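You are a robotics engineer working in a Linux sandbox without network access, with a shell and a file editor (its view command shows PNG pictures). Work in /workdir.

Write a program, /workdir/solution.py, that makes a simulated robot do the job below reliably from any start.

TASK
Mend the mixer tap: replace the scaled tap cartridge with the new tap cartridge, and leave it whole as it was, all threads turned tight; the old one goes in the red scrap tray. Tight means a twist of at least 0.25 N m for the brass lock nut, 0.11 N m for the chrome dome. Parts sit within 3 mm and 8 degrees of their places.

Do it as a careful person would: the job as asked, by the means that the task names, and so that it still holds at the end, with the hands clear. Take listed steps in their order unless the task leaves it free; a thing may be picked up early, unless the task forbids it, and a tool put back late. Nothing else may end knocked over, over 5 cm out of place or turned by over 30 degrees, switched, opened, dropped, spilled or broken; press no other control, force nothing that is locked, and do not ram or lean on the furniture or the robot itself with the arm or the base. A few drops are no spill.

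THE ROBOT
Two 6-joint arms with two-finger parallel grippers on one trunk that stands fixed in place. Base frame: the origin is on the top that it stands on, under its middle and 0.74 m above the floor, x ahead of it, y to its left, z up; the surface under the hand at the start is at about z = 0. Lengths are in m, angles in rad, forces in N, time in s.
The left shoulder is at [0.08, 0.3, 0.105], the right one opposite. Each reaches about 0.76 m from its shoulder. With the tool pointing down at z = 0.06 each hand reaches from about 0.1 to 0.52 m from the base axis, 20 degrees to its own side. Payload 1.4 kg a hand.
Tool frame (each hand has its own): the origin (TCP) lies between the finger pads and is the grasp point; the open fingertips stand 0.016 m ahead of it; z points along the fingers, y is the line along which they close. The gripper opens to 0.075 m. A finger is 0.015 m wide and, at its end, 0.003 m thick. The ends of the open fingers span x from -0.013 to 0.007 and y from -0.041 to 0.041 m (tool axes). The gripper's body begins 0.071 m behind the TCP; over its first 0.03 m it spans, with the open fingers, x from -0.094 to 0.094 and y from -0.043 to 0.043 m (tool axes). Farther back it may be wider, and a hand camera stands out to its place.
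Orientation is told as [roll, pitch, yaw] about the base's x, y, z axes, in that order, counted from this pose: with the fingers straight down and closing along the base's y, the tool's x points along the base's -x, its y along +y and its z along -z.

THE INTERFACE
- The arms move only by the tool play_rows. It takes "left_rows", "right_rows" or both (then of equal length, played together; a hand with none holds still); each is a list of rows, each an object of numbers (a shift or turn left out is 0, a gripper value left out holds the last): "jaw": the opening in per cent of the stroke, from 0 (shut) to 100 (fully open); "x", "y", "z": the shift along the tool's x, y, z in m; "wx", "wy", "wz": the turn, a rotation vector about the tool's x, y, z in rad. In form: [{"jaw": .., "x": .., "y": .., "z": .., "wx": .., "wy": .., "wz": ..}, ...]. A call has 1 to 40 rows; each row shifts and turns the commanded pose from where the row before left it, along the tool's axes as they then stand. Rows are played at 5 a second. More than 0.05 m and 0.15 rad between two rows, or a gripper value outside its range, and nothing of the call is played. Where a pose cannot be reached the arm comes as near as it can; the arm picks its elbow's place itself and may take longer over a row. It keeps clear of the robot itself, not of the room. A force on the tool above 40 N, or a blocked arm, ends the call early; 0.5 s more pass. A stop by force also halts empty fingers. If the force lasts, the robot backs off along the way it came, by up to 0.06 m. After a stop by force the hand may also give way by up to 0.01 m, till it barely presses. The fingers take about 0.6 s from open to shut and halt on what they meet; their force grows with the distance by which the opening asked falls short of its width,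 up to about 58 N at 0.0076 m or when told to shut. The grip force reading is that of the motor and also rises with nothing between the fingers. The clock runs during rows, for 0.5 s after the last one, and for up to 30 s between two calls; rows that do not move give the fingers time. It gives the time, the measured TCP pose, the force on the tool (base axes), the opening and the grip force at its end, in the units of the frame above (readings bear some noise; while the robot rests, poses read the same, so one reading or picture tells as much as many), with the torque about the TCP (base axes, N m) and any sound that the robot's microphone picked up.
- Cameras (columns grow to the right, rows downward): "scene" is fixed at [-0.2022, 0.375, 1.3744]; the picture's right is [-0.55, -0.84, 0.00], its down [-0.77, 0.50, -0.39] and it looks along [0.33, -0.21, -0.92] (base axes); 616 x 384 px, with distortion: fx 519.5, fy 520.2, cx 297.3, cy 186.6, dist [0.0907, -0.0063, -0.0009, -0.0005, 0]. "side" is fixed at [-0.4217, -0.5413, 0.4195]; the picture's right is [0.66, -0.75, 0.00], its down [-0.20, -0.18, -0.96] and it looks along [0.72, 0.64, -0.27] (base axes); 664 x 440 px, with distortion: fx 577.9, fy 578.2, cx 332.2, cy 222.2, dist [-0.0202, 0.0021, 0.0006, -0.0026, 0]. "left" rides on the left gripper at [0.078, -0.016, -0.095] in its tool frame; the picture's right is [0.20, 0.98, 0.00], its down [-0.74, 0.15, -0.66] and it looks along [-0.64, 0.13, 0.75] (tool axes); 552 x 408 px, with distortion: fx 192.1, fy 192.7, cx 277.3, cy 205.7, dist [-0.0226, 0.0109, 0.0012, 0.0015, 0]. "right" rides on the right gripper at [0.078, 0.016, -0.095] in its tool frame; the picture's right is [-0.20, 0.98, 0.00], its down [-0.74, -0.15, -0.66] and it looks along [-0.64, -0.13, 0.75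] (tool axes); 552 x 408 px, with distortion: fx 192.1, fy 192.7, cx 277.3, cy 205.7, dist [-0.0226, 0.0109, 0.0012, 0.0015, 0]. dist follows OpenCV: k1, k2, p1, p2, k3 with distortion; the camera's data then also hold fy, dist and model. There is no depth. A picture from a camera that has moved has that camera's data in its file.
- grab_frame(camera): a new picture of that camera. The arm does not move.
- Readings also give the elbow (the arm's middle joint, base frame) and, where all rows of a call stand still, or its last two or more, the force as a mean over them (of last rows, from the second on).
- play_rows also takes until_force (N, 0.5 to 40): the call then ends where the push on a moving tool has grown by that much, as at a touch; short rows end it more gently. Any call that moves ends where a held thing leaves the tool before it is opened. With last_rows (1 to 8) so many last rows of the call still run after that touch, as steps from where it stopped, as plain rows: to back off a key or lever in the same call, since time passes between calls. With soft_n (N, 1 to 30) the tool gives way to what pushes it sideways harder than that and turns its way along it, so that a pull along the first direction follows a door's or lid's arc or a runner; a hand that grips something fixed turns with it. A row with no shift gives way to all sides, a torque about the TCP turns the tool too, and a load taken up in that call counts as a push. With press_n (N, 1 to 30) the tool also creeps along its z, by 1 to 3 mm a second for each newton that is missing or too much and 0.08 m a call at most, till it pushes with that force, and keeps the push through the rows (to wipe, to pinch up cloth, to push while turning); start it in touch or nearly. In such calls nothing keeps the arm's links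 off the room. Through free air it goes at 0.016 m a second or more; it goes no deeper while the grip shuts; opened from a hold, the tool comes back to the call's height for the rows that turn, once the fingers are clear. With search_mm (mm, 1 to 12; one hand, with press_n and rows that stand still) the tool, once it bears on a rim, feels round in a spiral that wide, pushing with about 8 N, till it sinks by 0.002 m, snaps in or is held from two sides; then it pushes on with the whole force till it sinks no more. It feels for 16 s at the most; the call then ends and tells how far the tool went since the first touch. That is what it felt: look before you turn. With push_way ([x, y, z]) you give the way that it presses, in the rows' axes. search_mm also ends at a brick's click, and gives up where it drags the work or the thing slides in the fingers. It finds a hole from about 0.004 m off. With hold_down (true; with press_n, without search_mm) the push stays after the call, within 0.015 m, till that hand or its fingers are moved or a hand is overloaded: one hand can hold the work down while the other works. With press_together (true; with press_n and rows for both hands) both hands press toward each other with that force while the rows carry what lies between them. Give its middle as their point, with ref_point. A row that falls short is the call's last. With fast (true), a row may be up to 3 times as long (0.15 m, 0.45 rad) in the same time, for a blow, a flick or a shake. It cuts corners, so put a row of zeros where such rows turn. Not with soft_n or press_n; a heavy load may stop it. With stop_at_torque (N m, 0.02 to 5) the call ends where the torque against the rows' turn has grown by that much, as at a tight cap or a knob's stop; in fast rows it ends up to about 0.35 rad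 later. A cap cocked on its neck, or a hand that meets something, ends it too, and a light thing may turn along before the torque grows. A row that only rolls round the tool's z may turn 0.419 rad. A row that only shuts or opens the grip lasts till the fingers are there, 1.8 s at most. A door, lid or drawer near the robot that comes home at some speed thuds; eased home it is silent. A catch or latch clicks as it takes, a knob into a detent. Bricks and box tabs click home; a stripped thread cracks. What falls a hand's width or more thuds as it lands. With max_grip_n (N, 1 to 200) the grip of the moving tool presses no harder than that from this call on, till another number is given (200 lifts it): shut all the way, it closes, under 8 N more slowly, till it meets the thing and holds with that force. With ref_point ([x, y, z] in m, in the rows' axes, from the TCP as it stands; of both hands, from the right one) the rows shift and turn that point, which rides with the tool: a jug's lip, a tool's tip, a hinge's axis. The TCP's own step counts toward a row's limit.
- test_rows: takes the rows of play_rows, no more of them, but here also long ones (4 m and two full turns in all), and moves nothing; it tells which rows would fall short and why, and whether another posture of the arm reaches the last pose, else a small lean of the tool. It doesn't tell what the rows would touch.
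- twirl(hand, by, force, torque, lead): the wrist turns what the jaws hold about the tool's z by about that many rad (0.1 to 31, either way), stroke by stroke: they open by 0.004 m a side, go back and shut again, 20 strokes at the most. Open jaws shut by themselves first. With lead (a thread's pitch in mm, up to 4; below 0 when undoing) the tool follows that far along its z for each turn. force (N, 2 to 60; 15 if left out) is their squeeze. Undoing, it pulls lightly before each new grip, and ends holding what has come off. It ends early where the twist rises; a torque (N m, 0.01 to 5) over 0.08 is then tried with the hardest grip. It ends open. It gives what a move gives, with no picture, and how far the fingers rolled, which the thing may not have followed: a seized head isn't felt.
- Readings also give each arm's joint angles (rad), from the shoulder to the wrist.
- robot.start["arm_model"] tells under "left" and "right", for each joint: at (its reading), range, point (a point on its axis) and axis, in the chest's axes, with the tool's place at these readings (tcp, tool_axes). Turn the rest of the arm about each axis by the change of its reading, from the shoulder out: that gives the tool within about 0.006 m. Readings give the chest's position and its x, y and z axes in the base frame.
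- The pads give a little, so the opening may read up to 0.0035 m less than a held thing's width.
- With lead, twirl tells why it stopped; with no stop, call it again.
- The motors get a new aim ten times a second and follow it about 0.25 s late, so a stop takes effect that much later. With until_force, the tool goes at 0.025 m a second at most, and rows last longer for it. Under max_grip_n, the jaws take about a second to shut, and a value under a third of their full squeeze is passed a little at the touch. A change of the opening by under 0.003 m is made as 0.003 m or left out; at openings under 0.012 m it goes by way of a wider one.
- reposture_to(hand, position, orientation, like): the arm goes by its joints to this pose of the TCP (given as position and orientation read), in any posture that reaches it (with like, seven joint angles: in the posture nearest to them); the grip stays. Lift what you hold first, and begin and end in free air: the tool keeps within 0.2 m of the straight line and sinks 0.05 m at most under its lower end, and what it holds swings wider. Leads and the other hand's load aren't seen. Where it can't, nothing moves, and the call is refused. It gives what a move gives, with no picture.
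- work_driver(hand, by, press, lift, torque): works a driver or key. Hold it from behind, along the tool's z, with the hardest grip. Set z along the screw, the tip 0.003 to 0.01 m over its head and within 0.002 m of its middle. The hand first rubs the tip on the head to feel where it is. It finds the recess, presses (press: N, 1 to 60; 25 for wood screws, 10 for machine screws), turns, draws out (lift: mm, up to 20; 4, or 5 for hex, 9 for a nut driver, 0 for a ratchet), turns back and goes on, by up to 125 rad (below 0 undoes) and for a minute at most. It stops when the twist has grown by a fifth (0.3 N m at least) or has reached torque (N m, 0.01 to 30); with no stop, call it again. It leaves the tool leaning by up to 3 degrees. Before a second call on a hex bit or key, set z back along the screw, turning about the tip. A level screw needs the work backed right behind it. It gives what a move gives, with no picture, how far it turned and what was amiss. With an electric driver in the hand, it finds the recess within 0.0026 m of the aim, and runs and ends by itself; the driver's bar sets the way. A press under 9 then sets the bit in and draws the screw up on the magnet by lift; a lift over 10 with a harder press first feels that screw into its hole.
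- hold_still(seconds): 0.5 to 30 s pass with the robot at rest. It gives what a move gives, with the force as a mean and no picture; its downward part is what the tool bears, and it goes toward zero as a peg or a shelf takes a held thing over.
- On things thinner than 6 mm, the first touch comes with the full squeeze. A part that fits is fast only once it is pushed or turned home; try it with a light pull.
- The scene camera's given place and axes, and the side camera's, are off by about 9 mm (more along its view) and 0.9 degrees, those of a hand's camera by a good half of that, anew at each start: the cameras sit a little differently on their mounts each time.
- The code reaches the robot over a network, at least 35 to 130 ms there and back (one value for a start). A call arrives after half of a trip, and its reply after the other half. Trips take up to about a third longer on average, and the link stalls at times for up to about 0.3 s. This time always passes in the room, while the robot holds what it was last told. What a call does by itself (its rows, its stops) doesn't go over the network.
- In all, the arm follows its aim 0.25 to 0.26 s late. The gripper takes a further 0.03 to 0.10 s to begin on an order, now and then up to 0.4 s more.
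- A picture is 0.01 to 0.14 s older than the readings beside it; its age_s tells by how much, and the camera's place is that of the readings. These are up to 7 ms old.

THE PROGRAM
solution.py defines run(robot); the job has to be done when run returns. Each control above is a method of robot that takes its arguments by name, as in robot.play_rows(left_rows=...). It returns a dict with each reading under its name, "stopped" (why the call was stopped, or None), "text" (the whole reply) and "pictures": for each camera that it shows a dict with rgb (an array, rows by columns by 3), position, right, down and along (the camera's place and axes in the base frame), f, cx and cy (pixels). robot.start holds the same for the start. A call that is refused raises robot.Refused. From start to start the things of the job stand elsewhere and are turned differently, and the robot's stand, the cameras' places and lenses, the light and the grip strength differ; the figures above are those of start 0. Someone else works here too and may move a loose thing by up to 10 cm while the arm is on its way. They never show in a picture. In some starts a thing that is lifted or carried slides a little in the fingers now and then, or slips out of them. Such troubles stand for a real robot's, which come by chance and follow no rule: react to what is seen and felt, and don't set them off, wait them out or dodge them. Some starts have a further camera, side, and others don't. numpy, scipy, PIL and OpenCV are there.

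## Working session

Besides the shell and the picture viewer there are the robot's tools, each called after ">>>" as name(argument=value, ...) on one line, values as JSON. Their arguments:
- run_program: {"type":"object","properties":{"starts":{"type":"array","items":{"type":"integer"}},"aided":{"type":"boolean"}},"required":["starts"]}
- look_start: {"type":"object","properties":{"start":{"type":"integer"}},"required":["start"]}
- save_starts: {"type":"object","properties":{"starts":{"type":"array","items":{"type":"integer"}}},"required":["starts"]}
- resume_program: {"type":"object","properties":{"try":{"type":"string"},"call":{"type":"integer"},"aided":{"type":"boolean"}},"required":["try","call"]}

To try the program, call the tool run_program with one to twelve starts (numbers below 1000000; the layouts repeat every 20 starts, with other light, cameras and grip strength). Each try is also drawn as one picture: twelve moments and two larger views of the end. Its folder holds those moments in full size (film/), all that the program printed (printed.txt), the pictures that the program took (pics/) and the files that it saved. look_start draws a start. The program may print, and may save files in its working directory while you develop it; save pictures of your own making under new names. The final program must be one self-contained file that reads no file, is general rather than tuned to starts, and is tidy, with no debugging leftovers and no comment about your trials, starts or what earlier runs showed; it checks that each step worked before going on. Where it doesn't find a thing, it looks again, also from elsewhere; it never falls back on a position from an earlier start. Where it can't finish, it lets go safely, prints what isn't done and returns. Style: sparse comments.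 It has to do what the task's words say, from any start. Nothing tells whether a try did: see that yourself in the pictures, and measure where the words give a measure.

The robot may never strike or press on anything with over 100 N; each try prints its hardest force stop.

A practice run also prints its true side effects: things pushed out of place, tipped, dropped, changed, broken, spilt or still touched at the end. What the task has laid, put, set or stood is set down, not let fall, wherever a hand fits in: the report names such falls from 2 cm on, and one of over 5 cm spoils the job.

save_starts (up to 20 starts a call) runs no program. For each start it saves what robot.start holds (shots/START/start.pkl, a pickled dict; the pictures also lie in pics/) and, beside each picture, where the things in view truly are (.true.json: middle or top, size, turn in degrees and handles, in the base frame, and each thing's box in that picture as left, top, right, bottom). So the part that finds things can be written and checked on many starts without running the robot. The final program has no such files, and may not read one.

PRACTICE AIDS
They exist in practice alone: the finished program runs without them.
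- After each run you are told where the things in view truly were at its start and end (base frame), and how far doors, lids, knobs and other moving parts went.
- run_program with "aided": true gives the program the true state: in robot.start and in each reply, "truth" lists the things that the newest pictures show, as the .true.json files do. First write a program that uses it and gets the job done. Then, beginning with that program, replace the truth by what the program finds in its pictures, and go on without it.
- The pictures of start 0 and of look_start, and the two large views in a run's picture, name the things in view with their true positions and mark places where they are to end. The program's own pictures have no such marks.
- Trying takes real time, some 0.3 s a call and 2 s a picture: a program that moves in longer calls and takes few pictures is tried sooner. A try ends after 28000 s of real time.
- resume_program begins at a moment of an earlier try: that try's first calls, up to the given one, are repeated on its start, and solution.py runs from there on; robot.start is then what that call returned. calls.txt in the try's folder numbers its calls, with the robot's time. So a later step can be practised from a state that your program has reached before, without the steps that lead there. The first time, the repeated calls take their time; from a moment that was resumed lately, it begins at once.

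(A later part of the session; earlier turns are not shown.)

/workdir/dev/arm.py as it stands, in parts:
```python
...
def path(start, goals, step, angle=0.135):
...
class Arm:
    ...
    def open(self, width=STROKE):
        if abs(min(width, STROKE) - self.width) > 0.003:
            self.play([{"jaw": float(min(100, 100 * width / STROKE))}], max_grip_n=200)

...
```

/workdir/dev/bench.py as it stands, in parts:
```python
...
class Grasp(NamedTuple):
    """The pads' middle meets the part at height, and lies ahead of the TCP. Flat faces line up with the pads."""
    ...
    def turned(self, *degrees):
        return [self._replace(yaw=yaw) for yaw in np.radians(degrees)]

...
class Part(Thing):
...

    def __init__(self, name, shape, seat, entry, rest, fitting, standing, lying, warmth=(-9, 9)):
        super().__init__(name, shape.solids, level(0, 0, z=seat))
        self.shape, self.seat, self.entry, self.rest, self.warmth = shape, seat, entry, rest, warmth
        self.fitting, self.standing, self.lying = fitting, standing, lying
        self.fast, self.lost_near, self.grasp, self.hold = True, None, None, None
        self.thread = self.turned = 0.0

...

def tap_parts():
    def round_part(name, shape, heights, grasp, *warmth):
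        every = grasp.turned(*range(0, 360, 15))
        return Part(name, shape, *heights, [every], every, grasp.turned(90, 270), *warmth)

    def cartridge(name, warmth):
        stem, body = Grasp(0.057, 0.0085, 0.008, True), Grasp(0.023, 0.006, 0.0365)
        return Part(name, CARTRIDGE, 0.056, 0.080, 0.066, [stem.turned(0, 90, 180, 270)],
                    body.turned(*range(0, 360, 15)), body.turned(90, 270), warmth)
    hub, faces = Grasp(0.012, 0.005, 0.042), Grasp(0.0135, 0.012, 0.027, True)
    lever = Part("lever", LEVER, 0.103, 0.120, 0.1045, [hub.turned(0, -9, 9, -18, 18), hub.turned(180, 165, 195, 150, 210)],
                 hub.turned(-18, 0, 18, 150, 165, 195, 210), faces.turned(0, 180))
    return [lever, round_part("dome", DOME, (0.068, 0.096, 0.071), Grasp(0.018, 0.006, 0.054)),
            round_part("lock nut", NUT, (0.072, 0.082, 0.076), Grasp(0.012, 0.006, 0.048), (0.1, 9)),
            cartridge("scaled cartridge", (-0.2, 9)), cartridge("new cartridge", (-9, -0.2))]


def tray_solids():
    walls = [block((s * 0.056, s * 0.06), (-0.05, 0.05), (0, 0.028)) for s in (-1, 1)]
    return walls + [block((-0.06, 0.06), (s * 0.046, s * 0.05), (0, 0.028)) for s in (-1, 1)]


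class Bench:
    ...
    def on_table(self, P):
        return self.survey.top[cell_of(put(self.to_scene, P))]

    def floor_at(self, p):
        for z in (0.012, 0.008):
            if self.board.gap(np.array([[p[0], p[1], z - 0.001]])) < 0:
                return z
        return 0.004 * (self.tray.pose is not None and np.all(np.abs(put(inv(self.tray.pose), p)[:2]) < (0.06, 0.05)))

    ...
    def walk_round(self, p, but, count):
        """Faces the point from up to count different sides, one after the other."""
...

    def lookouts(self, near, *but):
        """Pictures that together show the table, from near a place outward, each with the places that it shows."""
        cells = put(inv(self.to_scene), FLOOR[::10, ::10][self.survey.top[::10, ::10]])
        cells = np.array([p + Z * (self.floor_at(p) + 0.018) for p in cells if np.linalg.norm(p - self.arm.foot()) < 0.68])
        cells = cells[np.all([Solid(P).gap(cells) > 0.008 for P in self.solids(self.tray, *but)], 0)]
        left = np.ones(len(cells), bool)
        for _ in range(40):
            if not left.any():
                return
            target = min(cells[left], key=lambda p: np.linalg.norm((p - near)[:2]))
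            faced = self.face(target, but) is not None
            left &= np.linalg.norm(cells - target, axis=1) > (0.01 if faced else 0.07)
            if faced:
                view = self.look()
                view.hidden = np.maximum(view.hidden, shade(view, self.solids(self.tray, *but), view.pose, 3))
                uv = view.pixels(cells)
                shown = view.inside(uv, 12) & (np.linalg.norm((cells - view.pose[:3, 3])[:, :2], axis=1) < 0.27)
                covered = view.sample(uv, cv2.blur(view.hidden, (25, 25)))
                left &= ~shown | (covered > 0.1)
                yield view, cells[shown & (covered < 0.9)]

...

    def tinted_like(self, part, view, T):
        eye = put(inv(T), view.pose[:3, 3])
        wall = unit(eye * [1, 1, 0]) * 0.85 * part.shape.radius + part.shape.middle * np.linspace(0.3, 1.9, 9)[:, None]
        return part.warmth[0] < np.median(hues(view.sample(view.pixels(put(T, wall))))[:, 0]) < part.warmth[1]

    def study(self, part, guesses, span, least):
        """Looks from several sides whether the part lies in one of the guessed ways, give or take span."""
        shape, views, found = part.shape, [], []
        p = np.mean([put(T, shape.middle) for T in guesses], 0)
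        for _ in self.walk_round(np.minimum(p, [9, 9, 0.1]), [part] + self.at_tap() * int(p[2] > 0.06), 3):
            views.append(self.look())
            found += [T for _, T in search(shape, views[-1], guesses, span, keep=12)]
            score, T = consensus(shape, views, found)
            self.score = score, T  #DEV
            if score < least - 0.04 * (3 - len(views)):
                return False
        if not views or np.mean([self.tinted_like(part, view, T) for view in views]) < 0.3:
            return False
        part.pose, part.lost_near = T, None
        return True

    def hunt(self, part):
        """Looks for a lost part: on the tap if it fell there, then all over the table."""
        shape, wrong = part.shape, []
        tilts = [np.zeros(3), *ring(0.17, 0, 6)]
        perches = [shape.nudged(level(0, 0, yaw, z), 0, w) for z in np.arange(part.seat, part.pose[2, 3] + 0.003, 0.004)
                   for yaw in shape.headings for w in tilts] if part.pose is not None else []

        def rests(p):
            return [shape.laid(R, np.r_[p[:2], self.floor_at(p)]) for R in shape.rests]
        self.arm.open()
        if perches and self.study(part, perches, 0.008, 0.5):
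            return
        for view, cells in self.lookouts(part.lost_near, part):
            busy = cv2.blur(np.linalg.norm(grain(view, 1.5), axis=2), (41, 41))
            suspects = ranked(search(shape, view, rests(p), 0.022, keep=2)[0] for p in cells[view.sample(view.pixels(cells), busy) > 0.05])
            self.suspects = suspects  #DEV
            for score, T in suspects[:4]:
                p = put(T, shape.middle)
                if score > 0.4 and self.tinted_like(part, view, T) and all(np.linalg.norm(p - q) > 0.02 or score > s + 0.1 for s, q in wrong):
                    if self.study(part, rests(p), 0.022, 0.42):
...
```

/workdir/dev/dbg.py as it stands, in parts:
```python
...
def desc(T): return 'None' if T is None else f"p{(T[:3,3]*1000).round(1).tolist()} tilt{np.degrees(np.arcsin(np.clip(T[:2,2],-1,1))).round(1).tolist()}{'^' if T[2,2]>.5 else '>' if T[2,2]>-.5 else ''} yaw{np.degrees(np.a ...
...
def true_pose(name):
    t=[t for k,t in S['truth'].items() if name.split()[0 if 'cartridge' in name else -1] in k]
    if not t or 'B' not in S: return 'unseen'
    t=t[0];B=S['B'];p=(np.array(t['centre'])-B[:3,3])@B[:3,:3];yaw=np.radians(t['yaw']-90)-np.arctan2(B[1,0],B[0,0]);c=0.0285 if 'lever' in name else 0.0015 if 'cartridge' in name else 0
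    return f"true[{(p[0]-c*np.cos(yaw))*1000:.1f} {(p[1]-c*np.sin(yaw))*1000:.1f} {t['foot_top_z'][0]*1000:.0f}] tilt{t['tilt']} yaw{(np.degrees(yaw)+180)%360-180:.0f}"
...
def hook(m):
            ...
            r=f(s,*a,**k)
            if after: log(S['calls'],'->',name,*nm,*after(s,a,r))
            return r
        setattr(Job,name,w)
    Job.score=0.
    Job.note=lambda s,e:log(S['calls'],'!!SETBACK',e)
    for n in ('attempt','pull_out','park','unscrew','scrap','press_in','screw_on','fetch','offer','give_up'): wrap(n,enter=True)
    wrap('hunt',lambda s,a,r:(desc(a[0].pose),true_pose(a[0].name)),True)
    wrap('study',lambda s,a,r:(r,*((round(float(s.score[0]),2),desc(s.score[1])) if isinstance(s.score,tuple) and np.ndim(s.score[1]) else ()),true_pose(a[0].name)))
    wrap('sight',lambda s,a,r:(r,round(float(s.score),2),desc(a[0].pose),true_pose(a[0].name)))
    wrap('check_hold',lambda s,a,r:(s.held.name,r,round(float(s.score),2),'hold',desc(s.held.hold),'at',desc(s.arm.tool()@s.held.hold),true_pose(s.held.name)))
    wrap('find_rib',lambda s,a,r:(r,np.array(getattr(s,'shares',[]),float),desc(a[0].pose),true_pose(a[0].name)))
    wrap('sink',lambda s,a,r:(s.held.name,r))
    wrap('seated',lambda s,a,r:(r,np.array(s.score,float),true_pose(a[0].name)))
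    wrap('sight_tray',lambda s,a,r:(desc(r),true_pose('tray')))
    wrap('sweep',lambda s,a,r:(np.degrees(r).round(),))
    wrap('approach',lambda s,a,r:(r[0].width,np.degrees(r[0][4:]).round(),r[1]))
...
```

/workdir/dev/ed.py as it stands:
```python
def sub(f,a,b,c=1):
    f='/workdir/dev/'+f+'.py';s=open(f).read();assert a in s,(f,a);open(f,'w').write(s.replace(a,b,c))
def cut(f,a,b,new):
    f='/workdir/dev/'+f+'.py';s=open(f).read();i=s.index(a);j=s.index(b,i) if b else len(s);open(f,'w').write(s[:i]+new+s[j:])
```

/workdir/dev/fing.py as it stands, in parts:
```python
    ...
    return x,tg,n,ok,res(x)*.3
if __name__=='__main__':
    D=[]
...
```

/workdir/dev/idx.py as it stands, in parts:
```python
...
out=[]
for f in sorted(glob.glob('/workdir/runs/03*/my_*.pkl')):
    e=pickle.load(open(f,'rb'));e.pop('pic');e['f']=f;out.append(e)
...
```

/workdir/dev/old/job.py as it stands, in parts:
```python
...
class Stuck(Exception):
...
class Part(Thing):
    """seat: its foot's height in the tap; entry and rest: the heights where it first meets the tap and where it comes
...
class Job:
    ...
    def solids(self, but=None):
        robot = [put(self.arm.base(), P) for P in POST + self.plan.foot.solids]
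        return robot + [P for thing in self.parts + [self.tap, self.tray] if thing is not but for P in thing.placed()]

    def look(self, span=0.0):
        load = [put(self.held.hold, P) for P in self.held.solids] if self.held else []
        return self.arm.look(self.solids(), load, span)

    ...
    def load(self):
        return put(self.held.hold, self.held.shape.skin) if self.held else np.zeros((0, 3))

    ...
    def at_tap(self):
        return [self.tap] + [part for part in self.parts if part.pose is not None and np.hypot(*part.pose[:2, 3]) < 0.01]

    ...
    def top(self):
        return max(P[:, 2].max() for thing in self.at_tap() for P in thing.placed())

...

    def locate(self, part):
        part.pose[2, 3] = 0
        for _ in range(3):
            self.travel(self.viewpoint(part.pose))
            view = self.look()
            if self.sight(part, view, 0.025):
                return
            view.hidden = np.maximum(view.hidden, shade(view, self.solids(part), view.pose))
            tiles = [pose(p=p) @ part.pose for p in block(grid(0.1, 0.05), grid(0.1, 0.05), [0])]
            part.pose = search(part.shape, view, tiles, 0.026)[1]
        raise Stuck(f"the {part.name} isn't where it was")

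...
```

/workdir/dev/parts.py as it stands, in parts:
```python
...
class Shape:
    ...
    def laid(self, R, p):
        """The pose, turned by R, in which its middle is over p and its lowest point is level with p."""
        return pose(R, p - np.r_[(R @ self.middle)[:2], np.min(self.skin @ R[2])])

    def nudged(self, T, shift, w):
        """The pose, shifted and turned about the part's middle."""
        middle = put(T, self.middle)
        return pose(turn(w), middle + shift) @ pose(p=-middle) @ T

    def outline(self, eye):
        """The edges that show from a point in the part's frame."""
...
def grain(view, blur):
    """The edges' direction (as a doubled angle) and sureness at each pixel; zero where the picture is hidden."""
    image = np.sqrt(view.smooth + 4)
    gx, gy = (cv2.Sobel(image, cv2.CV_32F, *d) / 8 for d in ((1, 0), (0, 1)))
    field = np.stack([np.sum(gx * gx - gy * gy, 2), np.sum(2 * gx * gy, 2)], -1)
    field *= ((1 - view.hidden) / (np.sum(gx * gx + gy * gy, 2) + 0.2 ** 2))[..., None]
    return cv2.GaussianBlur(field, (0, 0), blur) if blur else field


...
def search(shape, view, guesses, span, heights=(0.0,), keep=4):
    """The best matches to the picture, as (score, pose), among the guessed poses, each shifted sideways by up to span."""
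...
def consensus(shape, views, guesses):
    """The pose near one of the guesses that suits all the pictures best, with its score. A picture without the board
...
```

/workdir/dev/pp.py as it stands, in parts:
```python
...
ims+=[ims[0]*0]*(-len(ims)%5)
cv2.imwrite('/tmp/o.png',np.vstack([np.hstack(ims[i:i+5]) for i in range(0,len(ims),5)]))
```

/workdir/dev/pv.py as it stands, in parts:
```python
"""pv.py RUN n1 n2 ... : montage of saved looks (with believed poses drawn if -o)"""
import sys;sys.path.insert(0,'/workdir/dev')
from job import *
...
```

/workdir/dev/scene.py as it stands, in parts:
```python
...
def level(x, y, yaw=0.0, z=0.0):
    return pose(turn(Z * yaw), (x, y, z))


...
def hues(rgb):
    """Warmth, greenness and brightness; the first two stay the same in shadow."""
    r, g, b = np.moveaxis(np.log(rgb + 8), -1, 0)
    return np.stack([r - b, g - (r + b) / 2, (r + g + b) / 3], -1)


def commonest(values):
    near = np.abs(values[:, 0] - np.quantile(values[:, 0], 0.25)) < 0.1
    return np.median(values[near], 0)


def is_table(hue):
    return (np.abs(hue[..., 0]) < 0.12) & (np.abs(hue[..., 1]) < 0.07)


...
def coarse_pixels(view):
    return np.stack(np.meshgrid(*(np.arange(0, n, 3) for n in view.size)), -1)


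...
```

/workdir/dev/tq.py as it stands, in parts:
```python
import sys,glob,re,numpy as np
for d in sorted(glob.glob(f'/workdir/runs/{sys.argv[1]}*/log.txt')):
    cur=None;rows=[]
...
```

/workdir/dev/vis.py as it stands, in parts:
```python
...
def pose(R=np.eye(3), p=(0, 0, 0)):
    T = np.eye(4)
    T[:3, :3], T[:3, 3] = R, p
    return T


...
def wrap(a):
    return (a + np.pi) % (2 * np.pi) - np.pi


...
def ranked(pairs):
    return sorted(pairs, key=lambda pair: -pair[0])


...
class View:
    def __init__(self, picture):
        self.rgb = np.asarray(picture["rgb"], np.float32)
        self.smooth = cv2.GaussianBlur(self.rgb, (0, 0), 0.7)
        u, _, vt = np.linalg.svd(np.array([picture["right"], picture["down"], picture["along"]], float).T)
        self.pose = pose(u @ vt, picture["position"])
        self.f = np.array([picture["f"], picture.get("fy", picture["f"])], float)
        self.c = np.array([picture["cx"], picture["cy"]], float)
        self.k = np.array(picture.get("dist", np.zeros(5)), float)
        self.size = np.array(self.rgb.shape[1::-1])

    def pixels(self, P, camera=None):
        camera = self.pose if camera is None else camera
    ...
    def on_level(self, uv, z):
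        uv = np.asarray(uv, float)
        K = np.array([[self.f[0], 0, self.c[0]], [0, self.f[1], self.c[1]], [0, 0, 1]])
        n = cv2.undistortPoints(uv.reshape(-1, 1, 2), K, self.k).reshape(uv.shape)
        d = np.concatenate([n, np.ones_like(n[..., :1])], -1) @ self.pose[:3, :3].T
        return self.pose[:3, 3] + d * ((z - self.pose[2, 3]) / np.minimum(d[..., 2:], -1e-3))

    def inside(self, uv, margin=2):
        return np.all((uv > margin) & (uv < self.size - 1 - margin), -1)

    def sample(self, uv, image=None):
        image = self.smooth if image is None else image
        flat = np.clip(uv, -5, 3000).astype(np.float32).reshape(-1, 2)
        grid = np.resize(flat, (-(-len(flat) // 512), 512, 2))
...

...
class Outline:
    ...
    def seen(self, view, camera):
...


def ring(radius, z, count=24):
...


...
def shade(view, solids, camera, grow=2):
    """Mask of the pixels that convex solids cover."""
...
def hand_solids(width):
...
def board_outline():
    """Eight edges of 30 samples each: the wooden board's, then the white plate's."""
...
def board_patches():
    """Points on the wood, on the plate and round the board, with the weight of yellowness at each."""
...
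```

```bash
cd /workdir && cat > /tmp/a.py <<'E'
import sys;sys.path.insert(0,'/workdir/dev')
from job import *
import pickle,glob,dbg,collections
P={p.name:p for p in tap_parts()};R=collections.defaultdict(list)
for d in sorted(glob.glob('/workdir/runs/03[346]_*')):
  if 'start30' in d or 'start96' in d: continue
  for f in sorted(glob.glob(d+'/my_*.pkl')):
    s=pickle.load(open(f,'rb'))
    if not re.search('locate|find_rib|study|lookouts|scrap',s['who']): continue
    v=View(s['pic']);v.pose=s['C'];v.hidden=shade(v,hand_solids(s['w']),s['M']);h=hues(v.smooth)
    tab=commonest(h[::4,::4].reshape(-1,3)[(h[::4,::4,0].ravel()<-.2)]) if (h[...,0]<-.2).sum()>500 else None
    if tab is None: continue
    R['table'].append(np.r_[tab,tab])
    if s['board']>80:
        Q,w=board_patches();uv=v.pixels(Q[:96]);k=v.inside(uv);x=v.sample(uv[k],h);R['wood'].append(np.r_[np.median(x,0),np.median(x,0)-tab])
    for n,p in P.items():
        T=s['poses'][n]
        if T is None or np.hypot(*T[:2,3])<.05 or not v.inside(v.pixels(T[:3,3]),20) or np.linalg.norm(T[:3,3]-v.pose[:3,3])>.3: continue
        sc,T=search(p.shape,v,[T],0.012,(-.003,0,.003),2)[0]
        if sc>.55:
            m=cv2.erode(shade(v,[put(T,Q) for Q in p.shape.solids],v.pose,0),np.ones((3,3)))*(1-v.hidden)>0
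            x=h[m];R[n].append(np.r_[np.quantile(x[:,0],[.25,.5,.75]),np.quantile(x[:,1],[.25,.5]),np.median(x[:,2])-tab[2],is_table(x-tab).mean()])
np.set_printoptions(suppress=True,precision=2,linewidth=200)
for n,r in R.items():
    r=np.array(r);print(n,len(r));print(' ',r.min(0),np.median(r,0),r.max(0))
E
python /tmp/a.py
```

```text
table 342
  [-0.43 -0.    4.52 -0.43 -0.    4.52] [-0.33  0.02  4.81 -0.33  0.02  4.81] [-0.23  0.04  5.18 -0.23  0.04  5.18]
new cartridge 93
  [-1.16 -0.94 -0.07 -0.05 -0.03 -0.55  0.02] [-0.89 -0.58  0.03 -0.01  0.   -0.23  0.04] [-0.65  0.01  0.12  0.01  0.03 -0.02  0.11]
scaled cartridge 35
  [ 0.2   0.34  0.39 -0.11  0.   -0.86  0.  ] [ 0.33  0.45  0.74 -0.04  0.05 -0.55  0.  ] [ 0.48  0.67  1.13  0.09  0.1  -0.01  0.  ]
wood 204
  [ 0.08 -0.    4.21  0.36 -0.   -0.62] [0.39 0.07 4.87 0.73 0.05 0.04] [0.59 0.1  5.21 0.86 0.07 0.4 ]
lock nut 47
  [ 0.02  0.11  0.39  0.01  0.06 -0.97  0.  ] [ 0.38  0.77  0.94  0.13  0.21 -0.47  0.  ] [0.71 0.99 1.36 0.24 0.27 0.51 0.18]
dome 72
  [-0.47 -0.25 -0.09 -0.02 -0.01 -0.67  0.04] [-0.31 -0.01  0.05  0.01  0.02 -0.21  0.31] [-0.02  0.15  0.24  0.03  0.04  0.39  0.49]
lever 72
  [-0.41 -0.08 -0.06 -0.01 -0.01 -0.51  0.01] [-0.04  0.01  0.03  0.01  0.01 -0.23  0.12] [0.12 0.16 0.24 0.02 0.03 0.27 0.3 ]
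```

```bash
cd /workdir/dev && python - <<'E'
from ed import *
# colours
sub('bench','standing, lying, warmth=(-9, 9)):','standing, lying, tint):')
sub('bench','self.rest, self.warmth = shape, seat, entry, rest, warmth','self.rest, self.tint = shape, seat, entry, rest, tint')
cut('bench','def tap_parts','def tray_solids','''def tap_parts():
    chrome, brass = [(-0.6, -0.2, -0.05), (0.25, 0.5, 0.08)], [(-0.3, 0.3, 0.05), (9, 9, 9)]
    scaled, blue = [(-0.1, 0.25, -0.08), (9, 9, 0.16)], [(-9, -9, -9), (-0.52, 9, 9)]

    def round_part(name, shape, heights, wall, tint):
        every = wall.turned(*range(0, 360, 15))
        return Part(name, shape, *heights, [every], every, wall.turned(90, 270), tint)

    def cartridge(name, tint):
        stem, body = Grasp(0.057, 0.0085, 0.008, True), Grasp(0.023, 0.006, 0.0365)
        return Part(name, CARTRIDGE, 0.056, 0.080, 0.066, [stem.turned(0, 90, 180, 270)],
                    body.turned(*range(0, 360, 15)), body.turned(90, 270), tint)
    hub, faces = Grasp(0.012, 0.005, 0.042), Grasp(0.0135, 0.012, 0.027, True)
    lever = Part("lever", LEVER, 0.103, 0.120, 0.1045, [hub.turned(0, -9, 9, -18, 18), hub.turned(180, 165, 195, 150, 210)],
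                 hub.turned(-18, 0, 18, 150, 165, 195, 210), faces.turned(0, 180), chrome)
    return [lever, round_part("dome", DOME, (0.068, 0.096, 0.071), Grasp(0.018, 0.006, 0.054), chrome),
            round_part("lock nut", NUT, (0.072, 0.082, 0.076), Grasp(0.012, 0.006, 0.048), brass),
            cartridge("scaled cartridge", scaled), cartridge("new cartridge", blue)]


''')
cut('bench','    def tinted_like','    def locate','''    def tinted_like(self, part, view, T):
        """Whether the part's place in the picture has its colours: the quartiles of warmth, and the greenness."""
        inside = cv2.erode(shade(view, [put(T, P) for P in part.solids], view.pose, 0), np.ones((3, 3))) > view.hidden
        hue = hues(view.smooth[inside])
        if len(hue) < 30:
            return False
        tint = np.r_[np.quantile(hue[:, 0], [0.25, 0.75]), np.median(hue[:, 1])]
        return np.all((part.tint[0] < tint) & (tint < part.tint[1]))

    def study(self, part, guesses, span):
        """Looks from several sides how the part may lie, near one of the guessed ways; gives a score and its pose."""
        shape, views, found, score, T = part.shape, [], [], 0, None
        p = np.mean([put(T, shape.middle) for T in guesses], 0)
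        but = [part] + self.at_tap() * int(p[2] > 0.06)
        for _ in self.walk_round(np.minimum(p, [9, 9, 0.1]), but, 3):
            views.append(self.blank_known(self.look(), *but))
            found += [T for _, T in search(shape, views[-1], guesses, span, keep=12)]
            score, T = consensus(shape, views, found)
            if score < 0.33:
                break
        return score * (sum(self.tinted_like(part, view, T) for view in views) >= len(views) / 2), T

    def rests(self, part, p):
        return [part.shape.laid(R, np.r_[p[:2], self.floor_at(p)]) for R in part.shape.rests]

    def suspects(self, part, view, cells):
        """Where in the picture the part may be, as (score, place), the likeliest first."""
        busy = view.sample(view.pixels(cells), cv2.blur(np.linalg.norm(grain(view, 1.5), axis=2), (41, 41))) > 0.04
        found = ranked(search(part.shape, view, self.rests(part, p), 0.022, keep=3)[0] for p in cells[busy])
        return [(score, put(T, part.shape.middle)) for score, T in found if score > 0.33 and self.tinted_like(part, view, T)]

    def hunt(self, part):
        """Looks for a lost part, on the tap if it fell there and then all over the table, till a match is sure."""
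        found, tried = [], []

        def matches():
            if part.pose is not None:
                yield self.study(part, [part.shape.nudged(level(0, 0, yaw, z), 0, w) for w in (np.zeros(3), *ring(0.17, 0, 6))
                                        for z in np.arange(part.seat, part.pose[2, 3] + 0.003, 0.004) for yaw in part.shape.headings], 0.008)
            for view, cells in self.lookouts(part.lost_near, part):
                for score, p in self.suspects(part, view, cells)[:4]:
                    if all(np.linalg.norm(p - q) > 0.02 or score > s + 0.1 for s, q in tried):
                        tried.append((score, p))
                        yield self.study(part, self.rests(part, p), 0.022)
        self.arm.open()
        for match in matches():
            found = ranked(found + [match])
            if found[0][0] > 0.54:
                break
        if not found or found[0][0] < 0.38:
            raise Stuck(f"the {part.name} is nowhere to be seen")
        part.pose, part.lost_near = found[0][1], None

''')
sub('bench','''                view = self.look()
                view.hidden = np.maximum(view.hidden, shade(view, self.solids(self.tray, *but), view.pose, 3))
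''','''                view = self.blank_known(self.look(), *but)
''')
sub('bench','''    def lookouts(self''','''    def blank_known(self, view, *but):
        """Hides from the search the things that are known, the board's edges and what lies beyond the table."""
        beyond = ~np.any([self.on_table(view.on_level(coarse_pixels(view), z)) for z in (0, 0.04)], 0)
        view.hidden = np.max([view.hidden, shade(view, self.solids(self.tray, *but), view.pose, 2)], 0)
        view.blank = cv2.resize(np.float32(beyond), view.size, interpolation=cv2.INTER_NEAREST) * (self.tap not in but)
        cv2.polylines(view.blank, np.int32(np.round(view.pixels(board_outline().P))).reshape(8, -1, 2), False, 1, 3)
        return view

    def lookouts(self''')
sub('parts','((1 - view.hidden) / (','((1 - view.hidden) * (1 - view.blank) / (')
sub('vis','''        self.size = np.array(self.rgb.shape[1::-1])
''','''        self.size = np.array(self.rgb.shape[1::-1])
        self.hidden = self.blank = np.zeros(self.rgb.shape[:2], np.float32)
''')
sub('dbg',"wrap('study',lambda s,a,r:(r,*((round(float(s.score[0]),2),desc(s.score[1])) if isinstance(s.score,tuple) and np.ndim(s.score[1]) else ()),true_pose(a[0].name)))",
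"wrap('study',lambda s,a,r:(round(float(r[0]),2),desc(r[1]),true_pose(a[0].name)))\n    wrap('suspects',lambda s,a,r:[(round(float(x),2),(p*1000).round().tolist()) for x,p in r[:4]])")
sub('dbg',"c=0.0285 if 'lever' in name else 0.0015 if 'cartridge' in name else 0","c=0 if t['tilt']>30 else 0.0285 if 'lever' in name else 0.0015 if 'cartridge' in name else 0")
E
cat > th.py <<'E'
"""offline test of suspects(): every sampled look, every loose part taken as lost"""
import sys;sys.path.insert(0,'/workdir/dev')
from job import *
import pickle,glob,dbg,time
def load(d):
    return pickle.load(open(sorted(glob.glob(d+'/job_*.pk'))[0],'rb'))[1]
def setup(j,s):
    for p,q in zip(j.parts,tap_parts()): p.tint=q.tint;p.shape=q.shape
    for t in j.plan.things: t.pose=s['poses'][t.name]
    j.arm.base=lambda *a:s['base']
    v=View(s['pic']);v.pose=s['C'];v.board=s['board'];v.hidden=shade(v,hand_solids(s['w']),s['M']);return v
def truth(s,name):
    t=[t for k,t in s['truth'].items() if name.split()[0 if 'cartridge' in name else -1] in k]
    return (put(inv(s['B']),t[0]['centre']),t[0]['tilt']) if t else (None,None)
def cells_of(j,v):
    cells=put(inv(j.to_scene),FLOOR[::10,::10][j.survey.top[::10,::10]]);cells=np.array([p+Z*(j.floor_at(p)+.018) for p in cells])
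    uv=v.pixels(cells);return cells[v.inside(uv,12)&(np.linalg.norm((cells-v.pose[:3,3])[:,:2],axis=1)<.27)&(v.sample(uv,cv2.blur(v.hidden,(25,25)))<.9)]
if __name__=='__main__':
  for d in sorted(glob.glob(f'/workdir/runs/{sys.argv[1]}*')):
    hunts=[(int(l.split()[0]),' '.join(l.split()[3:-2])) for l in open(d+'/log.txt') if '== hunt' in l]
    if not hunts or '034_start30' in d: continue
    j=load(d)
    for f in sorted(glob.glob(d+'/my_*.pkl')):
        s=pickle.load(open(f,'rb'));n=int(f[-8:-4])
        if not re.search('study|lookouts',s['who']): continue
        name=[h for c,h in hunts if c<=n][-1];v=setup(j,s);part=[p for p in j.parts if p.name==name][0]
        j.blank_known(v,part);t=time.time();r=j.suspects(part,v,cells_of(j,v));p,tilt=truth(s,name)
        good=[x for x,q in r if p is not None and np.linalg.norm((q-p)[:2])<(.04 if 'lever' in name else .025)];bad=[(round(float(x),2),(q*1000).round().astype(int).tolist()) for x,q in r if x not in good]
        print(d[-9:],n,name[:6],tilt,'true',np.round(good[:1],2),'false',bad[:2],f'{time.time()-t:.0f}s')
E
python th.py 03[346] 2>&1 | cut -c1-130
```

```text
3_start11 295 dome 0 true [0.68] false [] 3s
3_start11 298 dome 0 true [0.67] false [] 3s
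3_start11 301 dome 0 true [0.76] false [(0.53, [235, -18, 27]), (0.52, [236, -11, 27])] 3s
3_start11 304 dome 0 true [0.59] false [] 3s
4_start14 241 lock n 164 true [] false [] 3s
4_start14 244 lock n 164 true [0.38] false [(0.34, [161, -110, 24])] 3s
4_start14 247 lock n 164 true [0.53] false [] 2s
4_start14 250 lock n 164 true [0.65] false [] 2s
4_start14 253 lock n 164 true [0.57] false [] 3s
4_start14 256 lock n 164 true [0.61] false [] 2s
4_start14 296 lock n 180 true [0.81] false [] 3s
4_start14 299 lock n 180 true [0.82] false [] 3s
4_start14 302 lock n 180 true [0.73] false [] 3s
4_start14 305 lock n 180 true [0.71] false [] 3s
4_start14 337 lock n 90 true [0.79] false [] 3s
4_start14 340 lock n 90 true [0.78] false [] 3s
4_start14 343 lock n 90 true [0.76] false [] 4s
4_start14 346 lock n 90 true [0.79] false [] 3s
4_start25 200 lock n 0 true [0.85] false [] 2s
4_start25 203 lock n 0 true [0.84] false [(0.38, [88, -45, 32]), (0.36, [22, -54, 32])] 3s
4_start25 206 lock n 0 true [0.87] false [] 3s
4_start25 209 lock n 0 true [0.46] false [] 2s
Traceback (most recent call last):
  File "/workdir/dev/th.py", line 26, in <module>
    name=[h for c,h in hunts if c<=n][-1];v=setup(j,s);part=[p for p in j.parts if p.name==name][0]
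         ~~~~~~~~~~~~~~~~~~~~~~~~~~~~^^^^
IndexError: list index out of range
```

```bash
cd /workdir/dev && sed -i "s/if not re.search('study|lookouts',s\['who'\]): continue/if not re.search('study|lookouts',s['who']) or s['held']: continue/" th.py && (python th.py 034_start3 > /tmp/1.txt 2>&1 & python th.py 036 > /tmp/2.txt 2>&1; wait; cat /tmp/1.txt /tmp/2.txt | grep -v -E 'true \[0.[6-9].*false \[\]' | cut -c1-130)
```

```text
Still running in the background as job /tmp/bash_jobs.1000/5017a6e0a960 (pid 4680).
```

```bash
cat /tmp/bash_jobs.1000/5017a6e0a960/stdout | grep -v -E 'true \[0.5.*false \[\]' | sed 's/, / /g'; cat /tmp/1.txt /tmp/2.txt | wc -l
```

```text
4_start37 177 new ca 0 true [] false [] 5s
4_start37 180 new ca 0 true [] false [] 6s
_start100 260 new ca 0 true [0.46] false [] 5s
_start121 519 lever 180 true [0.51] false [(0.37 [44 265 21]) (0.35 [-20 76 29])] 16s
_start121 522 lever 180 true [0.62] false [(0.39 [102 235 21]) (0.36 [134 83 15])] 17s
_start121 525 lever 180 true [0.64] false [(0.34 [172 313 21])] 18s
_start121 569 lever 90 true [0.43] false [] 19s
_start121 572 lever 90 true [] false [(0.57 [172 342 21]) (0.51 [180 361 21])] 13s
_start121 575 lever 90 true [0.57] false [(0.58 [200 530 21]) (0.57 [201 520 21])] 17s
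_start121 578 lever 90 true [0.58] false [(0.38 [35 270 21])] 18s
_start121 587 lever 90 true [0.56] false [(0.38 [54 64 15]) (0.38 [166 324 21])] 18s
_start121 590 lever 90 true [0.49] false [(0.37 [169 324 21]) (0.36 [167 313 21])] 16s
_start121 593 lever 90 true [0.51] false [(0.44 [70 147 21])] 18s
_start121 626 lever 90 true [0.42] false [(0.4 [44 137 21])] 15s
_start121 629 lever 90 true [0.55] false [(0.4 [87 250 21])] 13s
_start121 632 lever 90 true [0.5] false [(0.35 [232 402 21]) (0.33 [234 356 21])] 11s
_start121 635 lever 90 true [0.47] false [(0.36 [-5 77 23]) (0.35 [38 63 15])] 15s
_start152 148 scaled 90 true [] false [] 5s
_start152 260 lock n None true [] false [] 1s
_start152 263 lock n None true [] false [] 1s
6_start84 234 lock n 180 true [0.71] false [(0.39 [37 -69 24])] 2s
6_start84 272 lock n 90 true [0.68] false [(0.45 [66 -58 24]) (0.45 [65 -61 32])] 2s
6_start84 288 lock n 90 true [0.68] false [(0.52 [42 -68 24]) (0.45 [42 -68 32])] 2s
6_start84 308 lock n 90 true [0.67] false [(0.52 [41 -68 24]) (0.47 [41 -68 32])] 2s
6_start84 342 lock n 0 true [0.83] false [(0.33 [27 -55 36])] 2s
6_start89 208 lock n 0 true [0.69] false [(0.56 [-226 26 24]) (0.44 [-238 30 24])] 3s
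6_start96 28 lever 19 true [0.34] false [(0.45 [-60 -14 21]) (0.45 [-61 -61 29])] 12s
6_start96 31 lever 19 true [0.43] false [(0.44 [66 60 23]) (0.43 [-71 13 29])] 11s
6_start96 34 lever 19 true [] false [(0.48 [-97 39 21]) (0.39 [-122 66 21])] 9s
6_start96 37 lever 19 true [] false [] 12s
6_start96 40 lever 19 true [] false [(0.37 [5 -79 23]) (0.36 [4 -81 27])] 10s
6_start96 43 lever 19 true [0.37] false [(0.34 [-211 -40 15]) (0.33 [-212 -38 15])] 10s
6_start96 47 lever 19 true [] false [(0.38 [43 37 33]) (0.34 [-9 45 33])] 11s
6_start96 50 lever 19 true [0.4] false [(0.36 [69 47 29]) (0.33 [5 -73 29])] 8s
6_start96 53 lever 19 true [] false [] 11s
6_start96 56 lever 19 true [] false [(0.36 [-227 28 21]) (0.35 [-225 25 21])] 10s
6_start96 59 lever 19 true [] false [] 10s
6_start96 353 new ca 0 true [0.63] false [(0.38 [-115 281 18])] 4s
6_start96 462 lock n 49 true [0.49] false [] 2s
6_start96 465 lock n 49 true [0.48] false [] 2s
6_start96 468 lock n 49 true [0.49] false [] 2s
6_start96 471 lock n 49 true [] false [] 2s
6_start96 478 lock n 49 true [0.43] false [] 2s
6_start96 481 lock n 49 true [0.41] false [] 3s
6_start96 487 lock n 49 true [] false [] 2s
113
```

```bash
cd /workdir/dev && cat > tc.py <<'E'
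"""offline study: tc.py RUN name x y n1 n2 n3 [; ...]"""
from th import *
def overlay(v,shape,T,k=5,h=36):
    c=v.pixels(put(T,shape.skin)).mean(0).round().astype(int);im=cv2.getRectSubPix(np.uint8(v.rgb),(2*h+1,2*h+1),tuple(map(float,c)))
    im=cv2.resize(im,None,fx=k,fy=k,interpolation=cv2.INTER_CUBIC);cam=inv(T)@v.pose;o=shape.outline(cam[:3,3]);uv,n=o.seen(v,cam)
    a=np.sum(v.sample(uv,grain(v,0))*np.stack([n[:,0]**2-n[:,1]**2,2*n[:,0]*n[:,1]],1),1)
    for u,x in zip(uv,a): cv2.circle(im,tuple(np.int32((u-c+h+.5)*k)),1,(0,255,0) if x>.5 else (255,0,0),-1)
    return im
if __name__=='__main__':
  rows=[]
  for spec in ' '.join(sys.argv[1:]).split(','):
    run,name,x,y,*ns=spec.split();d='/workdir/runs/'+run;j=load(d);part=getattr(j,name);views=[];found=[];t=time.time()
    for n in ns:
        s=pickle.load(open(f'{d}/my_{int(n):04d}.pkl','rb'));views.append(j.blank_known(setup(j,s),part))
        found+=[T for _,T in search(part.shape,views[-1],j.rests(part,np.array([float(x),float(y),0])/1000),0.022,keep=12)]
    sc,T=consensus(part.shape,views,found);print(spec,round(sc,2),dbg.desc(T),truth(s,part.name),[bool(j.tinted_like(part,v,T)) for v in views],round(time.time()-t))
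    rows.append(np.hstack([overlay(v,part.shape,search(part.shape,v,[T],.003)[0][1]) for v in views]))
  cv2.imwrite('/tmp/o.png',np.vstack(rows)[...,::-1])
E
python tc.py 036_start121 lever 95 150 590 593 596, 036_start96 lever 80 80 31 43 50, 036_start121 lever 95 170 519 522 525
```

```text
036_start121 lever 95 150 590 593 596 0.5 p[87.0, 147.6, 18.7] tilt[-41.7, 48.3]> yaw131.7 (array([0.0989256, 0.1755868, 0.017    ]), 90) [True, True, True] 3
 036_start96 lever 80 80 31 43 50 0.36 p[75.9, 84.7, 19.1] tilt[-75.0, -14.7]> yaw-173.3 (array([0.06818699, 0.10980225, 0.012     ]), 19) [True, True, True] 3
 036_start121 lever 95 170 519 522 525 0.64 p[97.3, 172.1, 25.0] tilt[-0.0, -0.0] yaw111.4 (array([0.10669017, 0.14660903, 0.014     ]), 180) [True, True, True] 3
```

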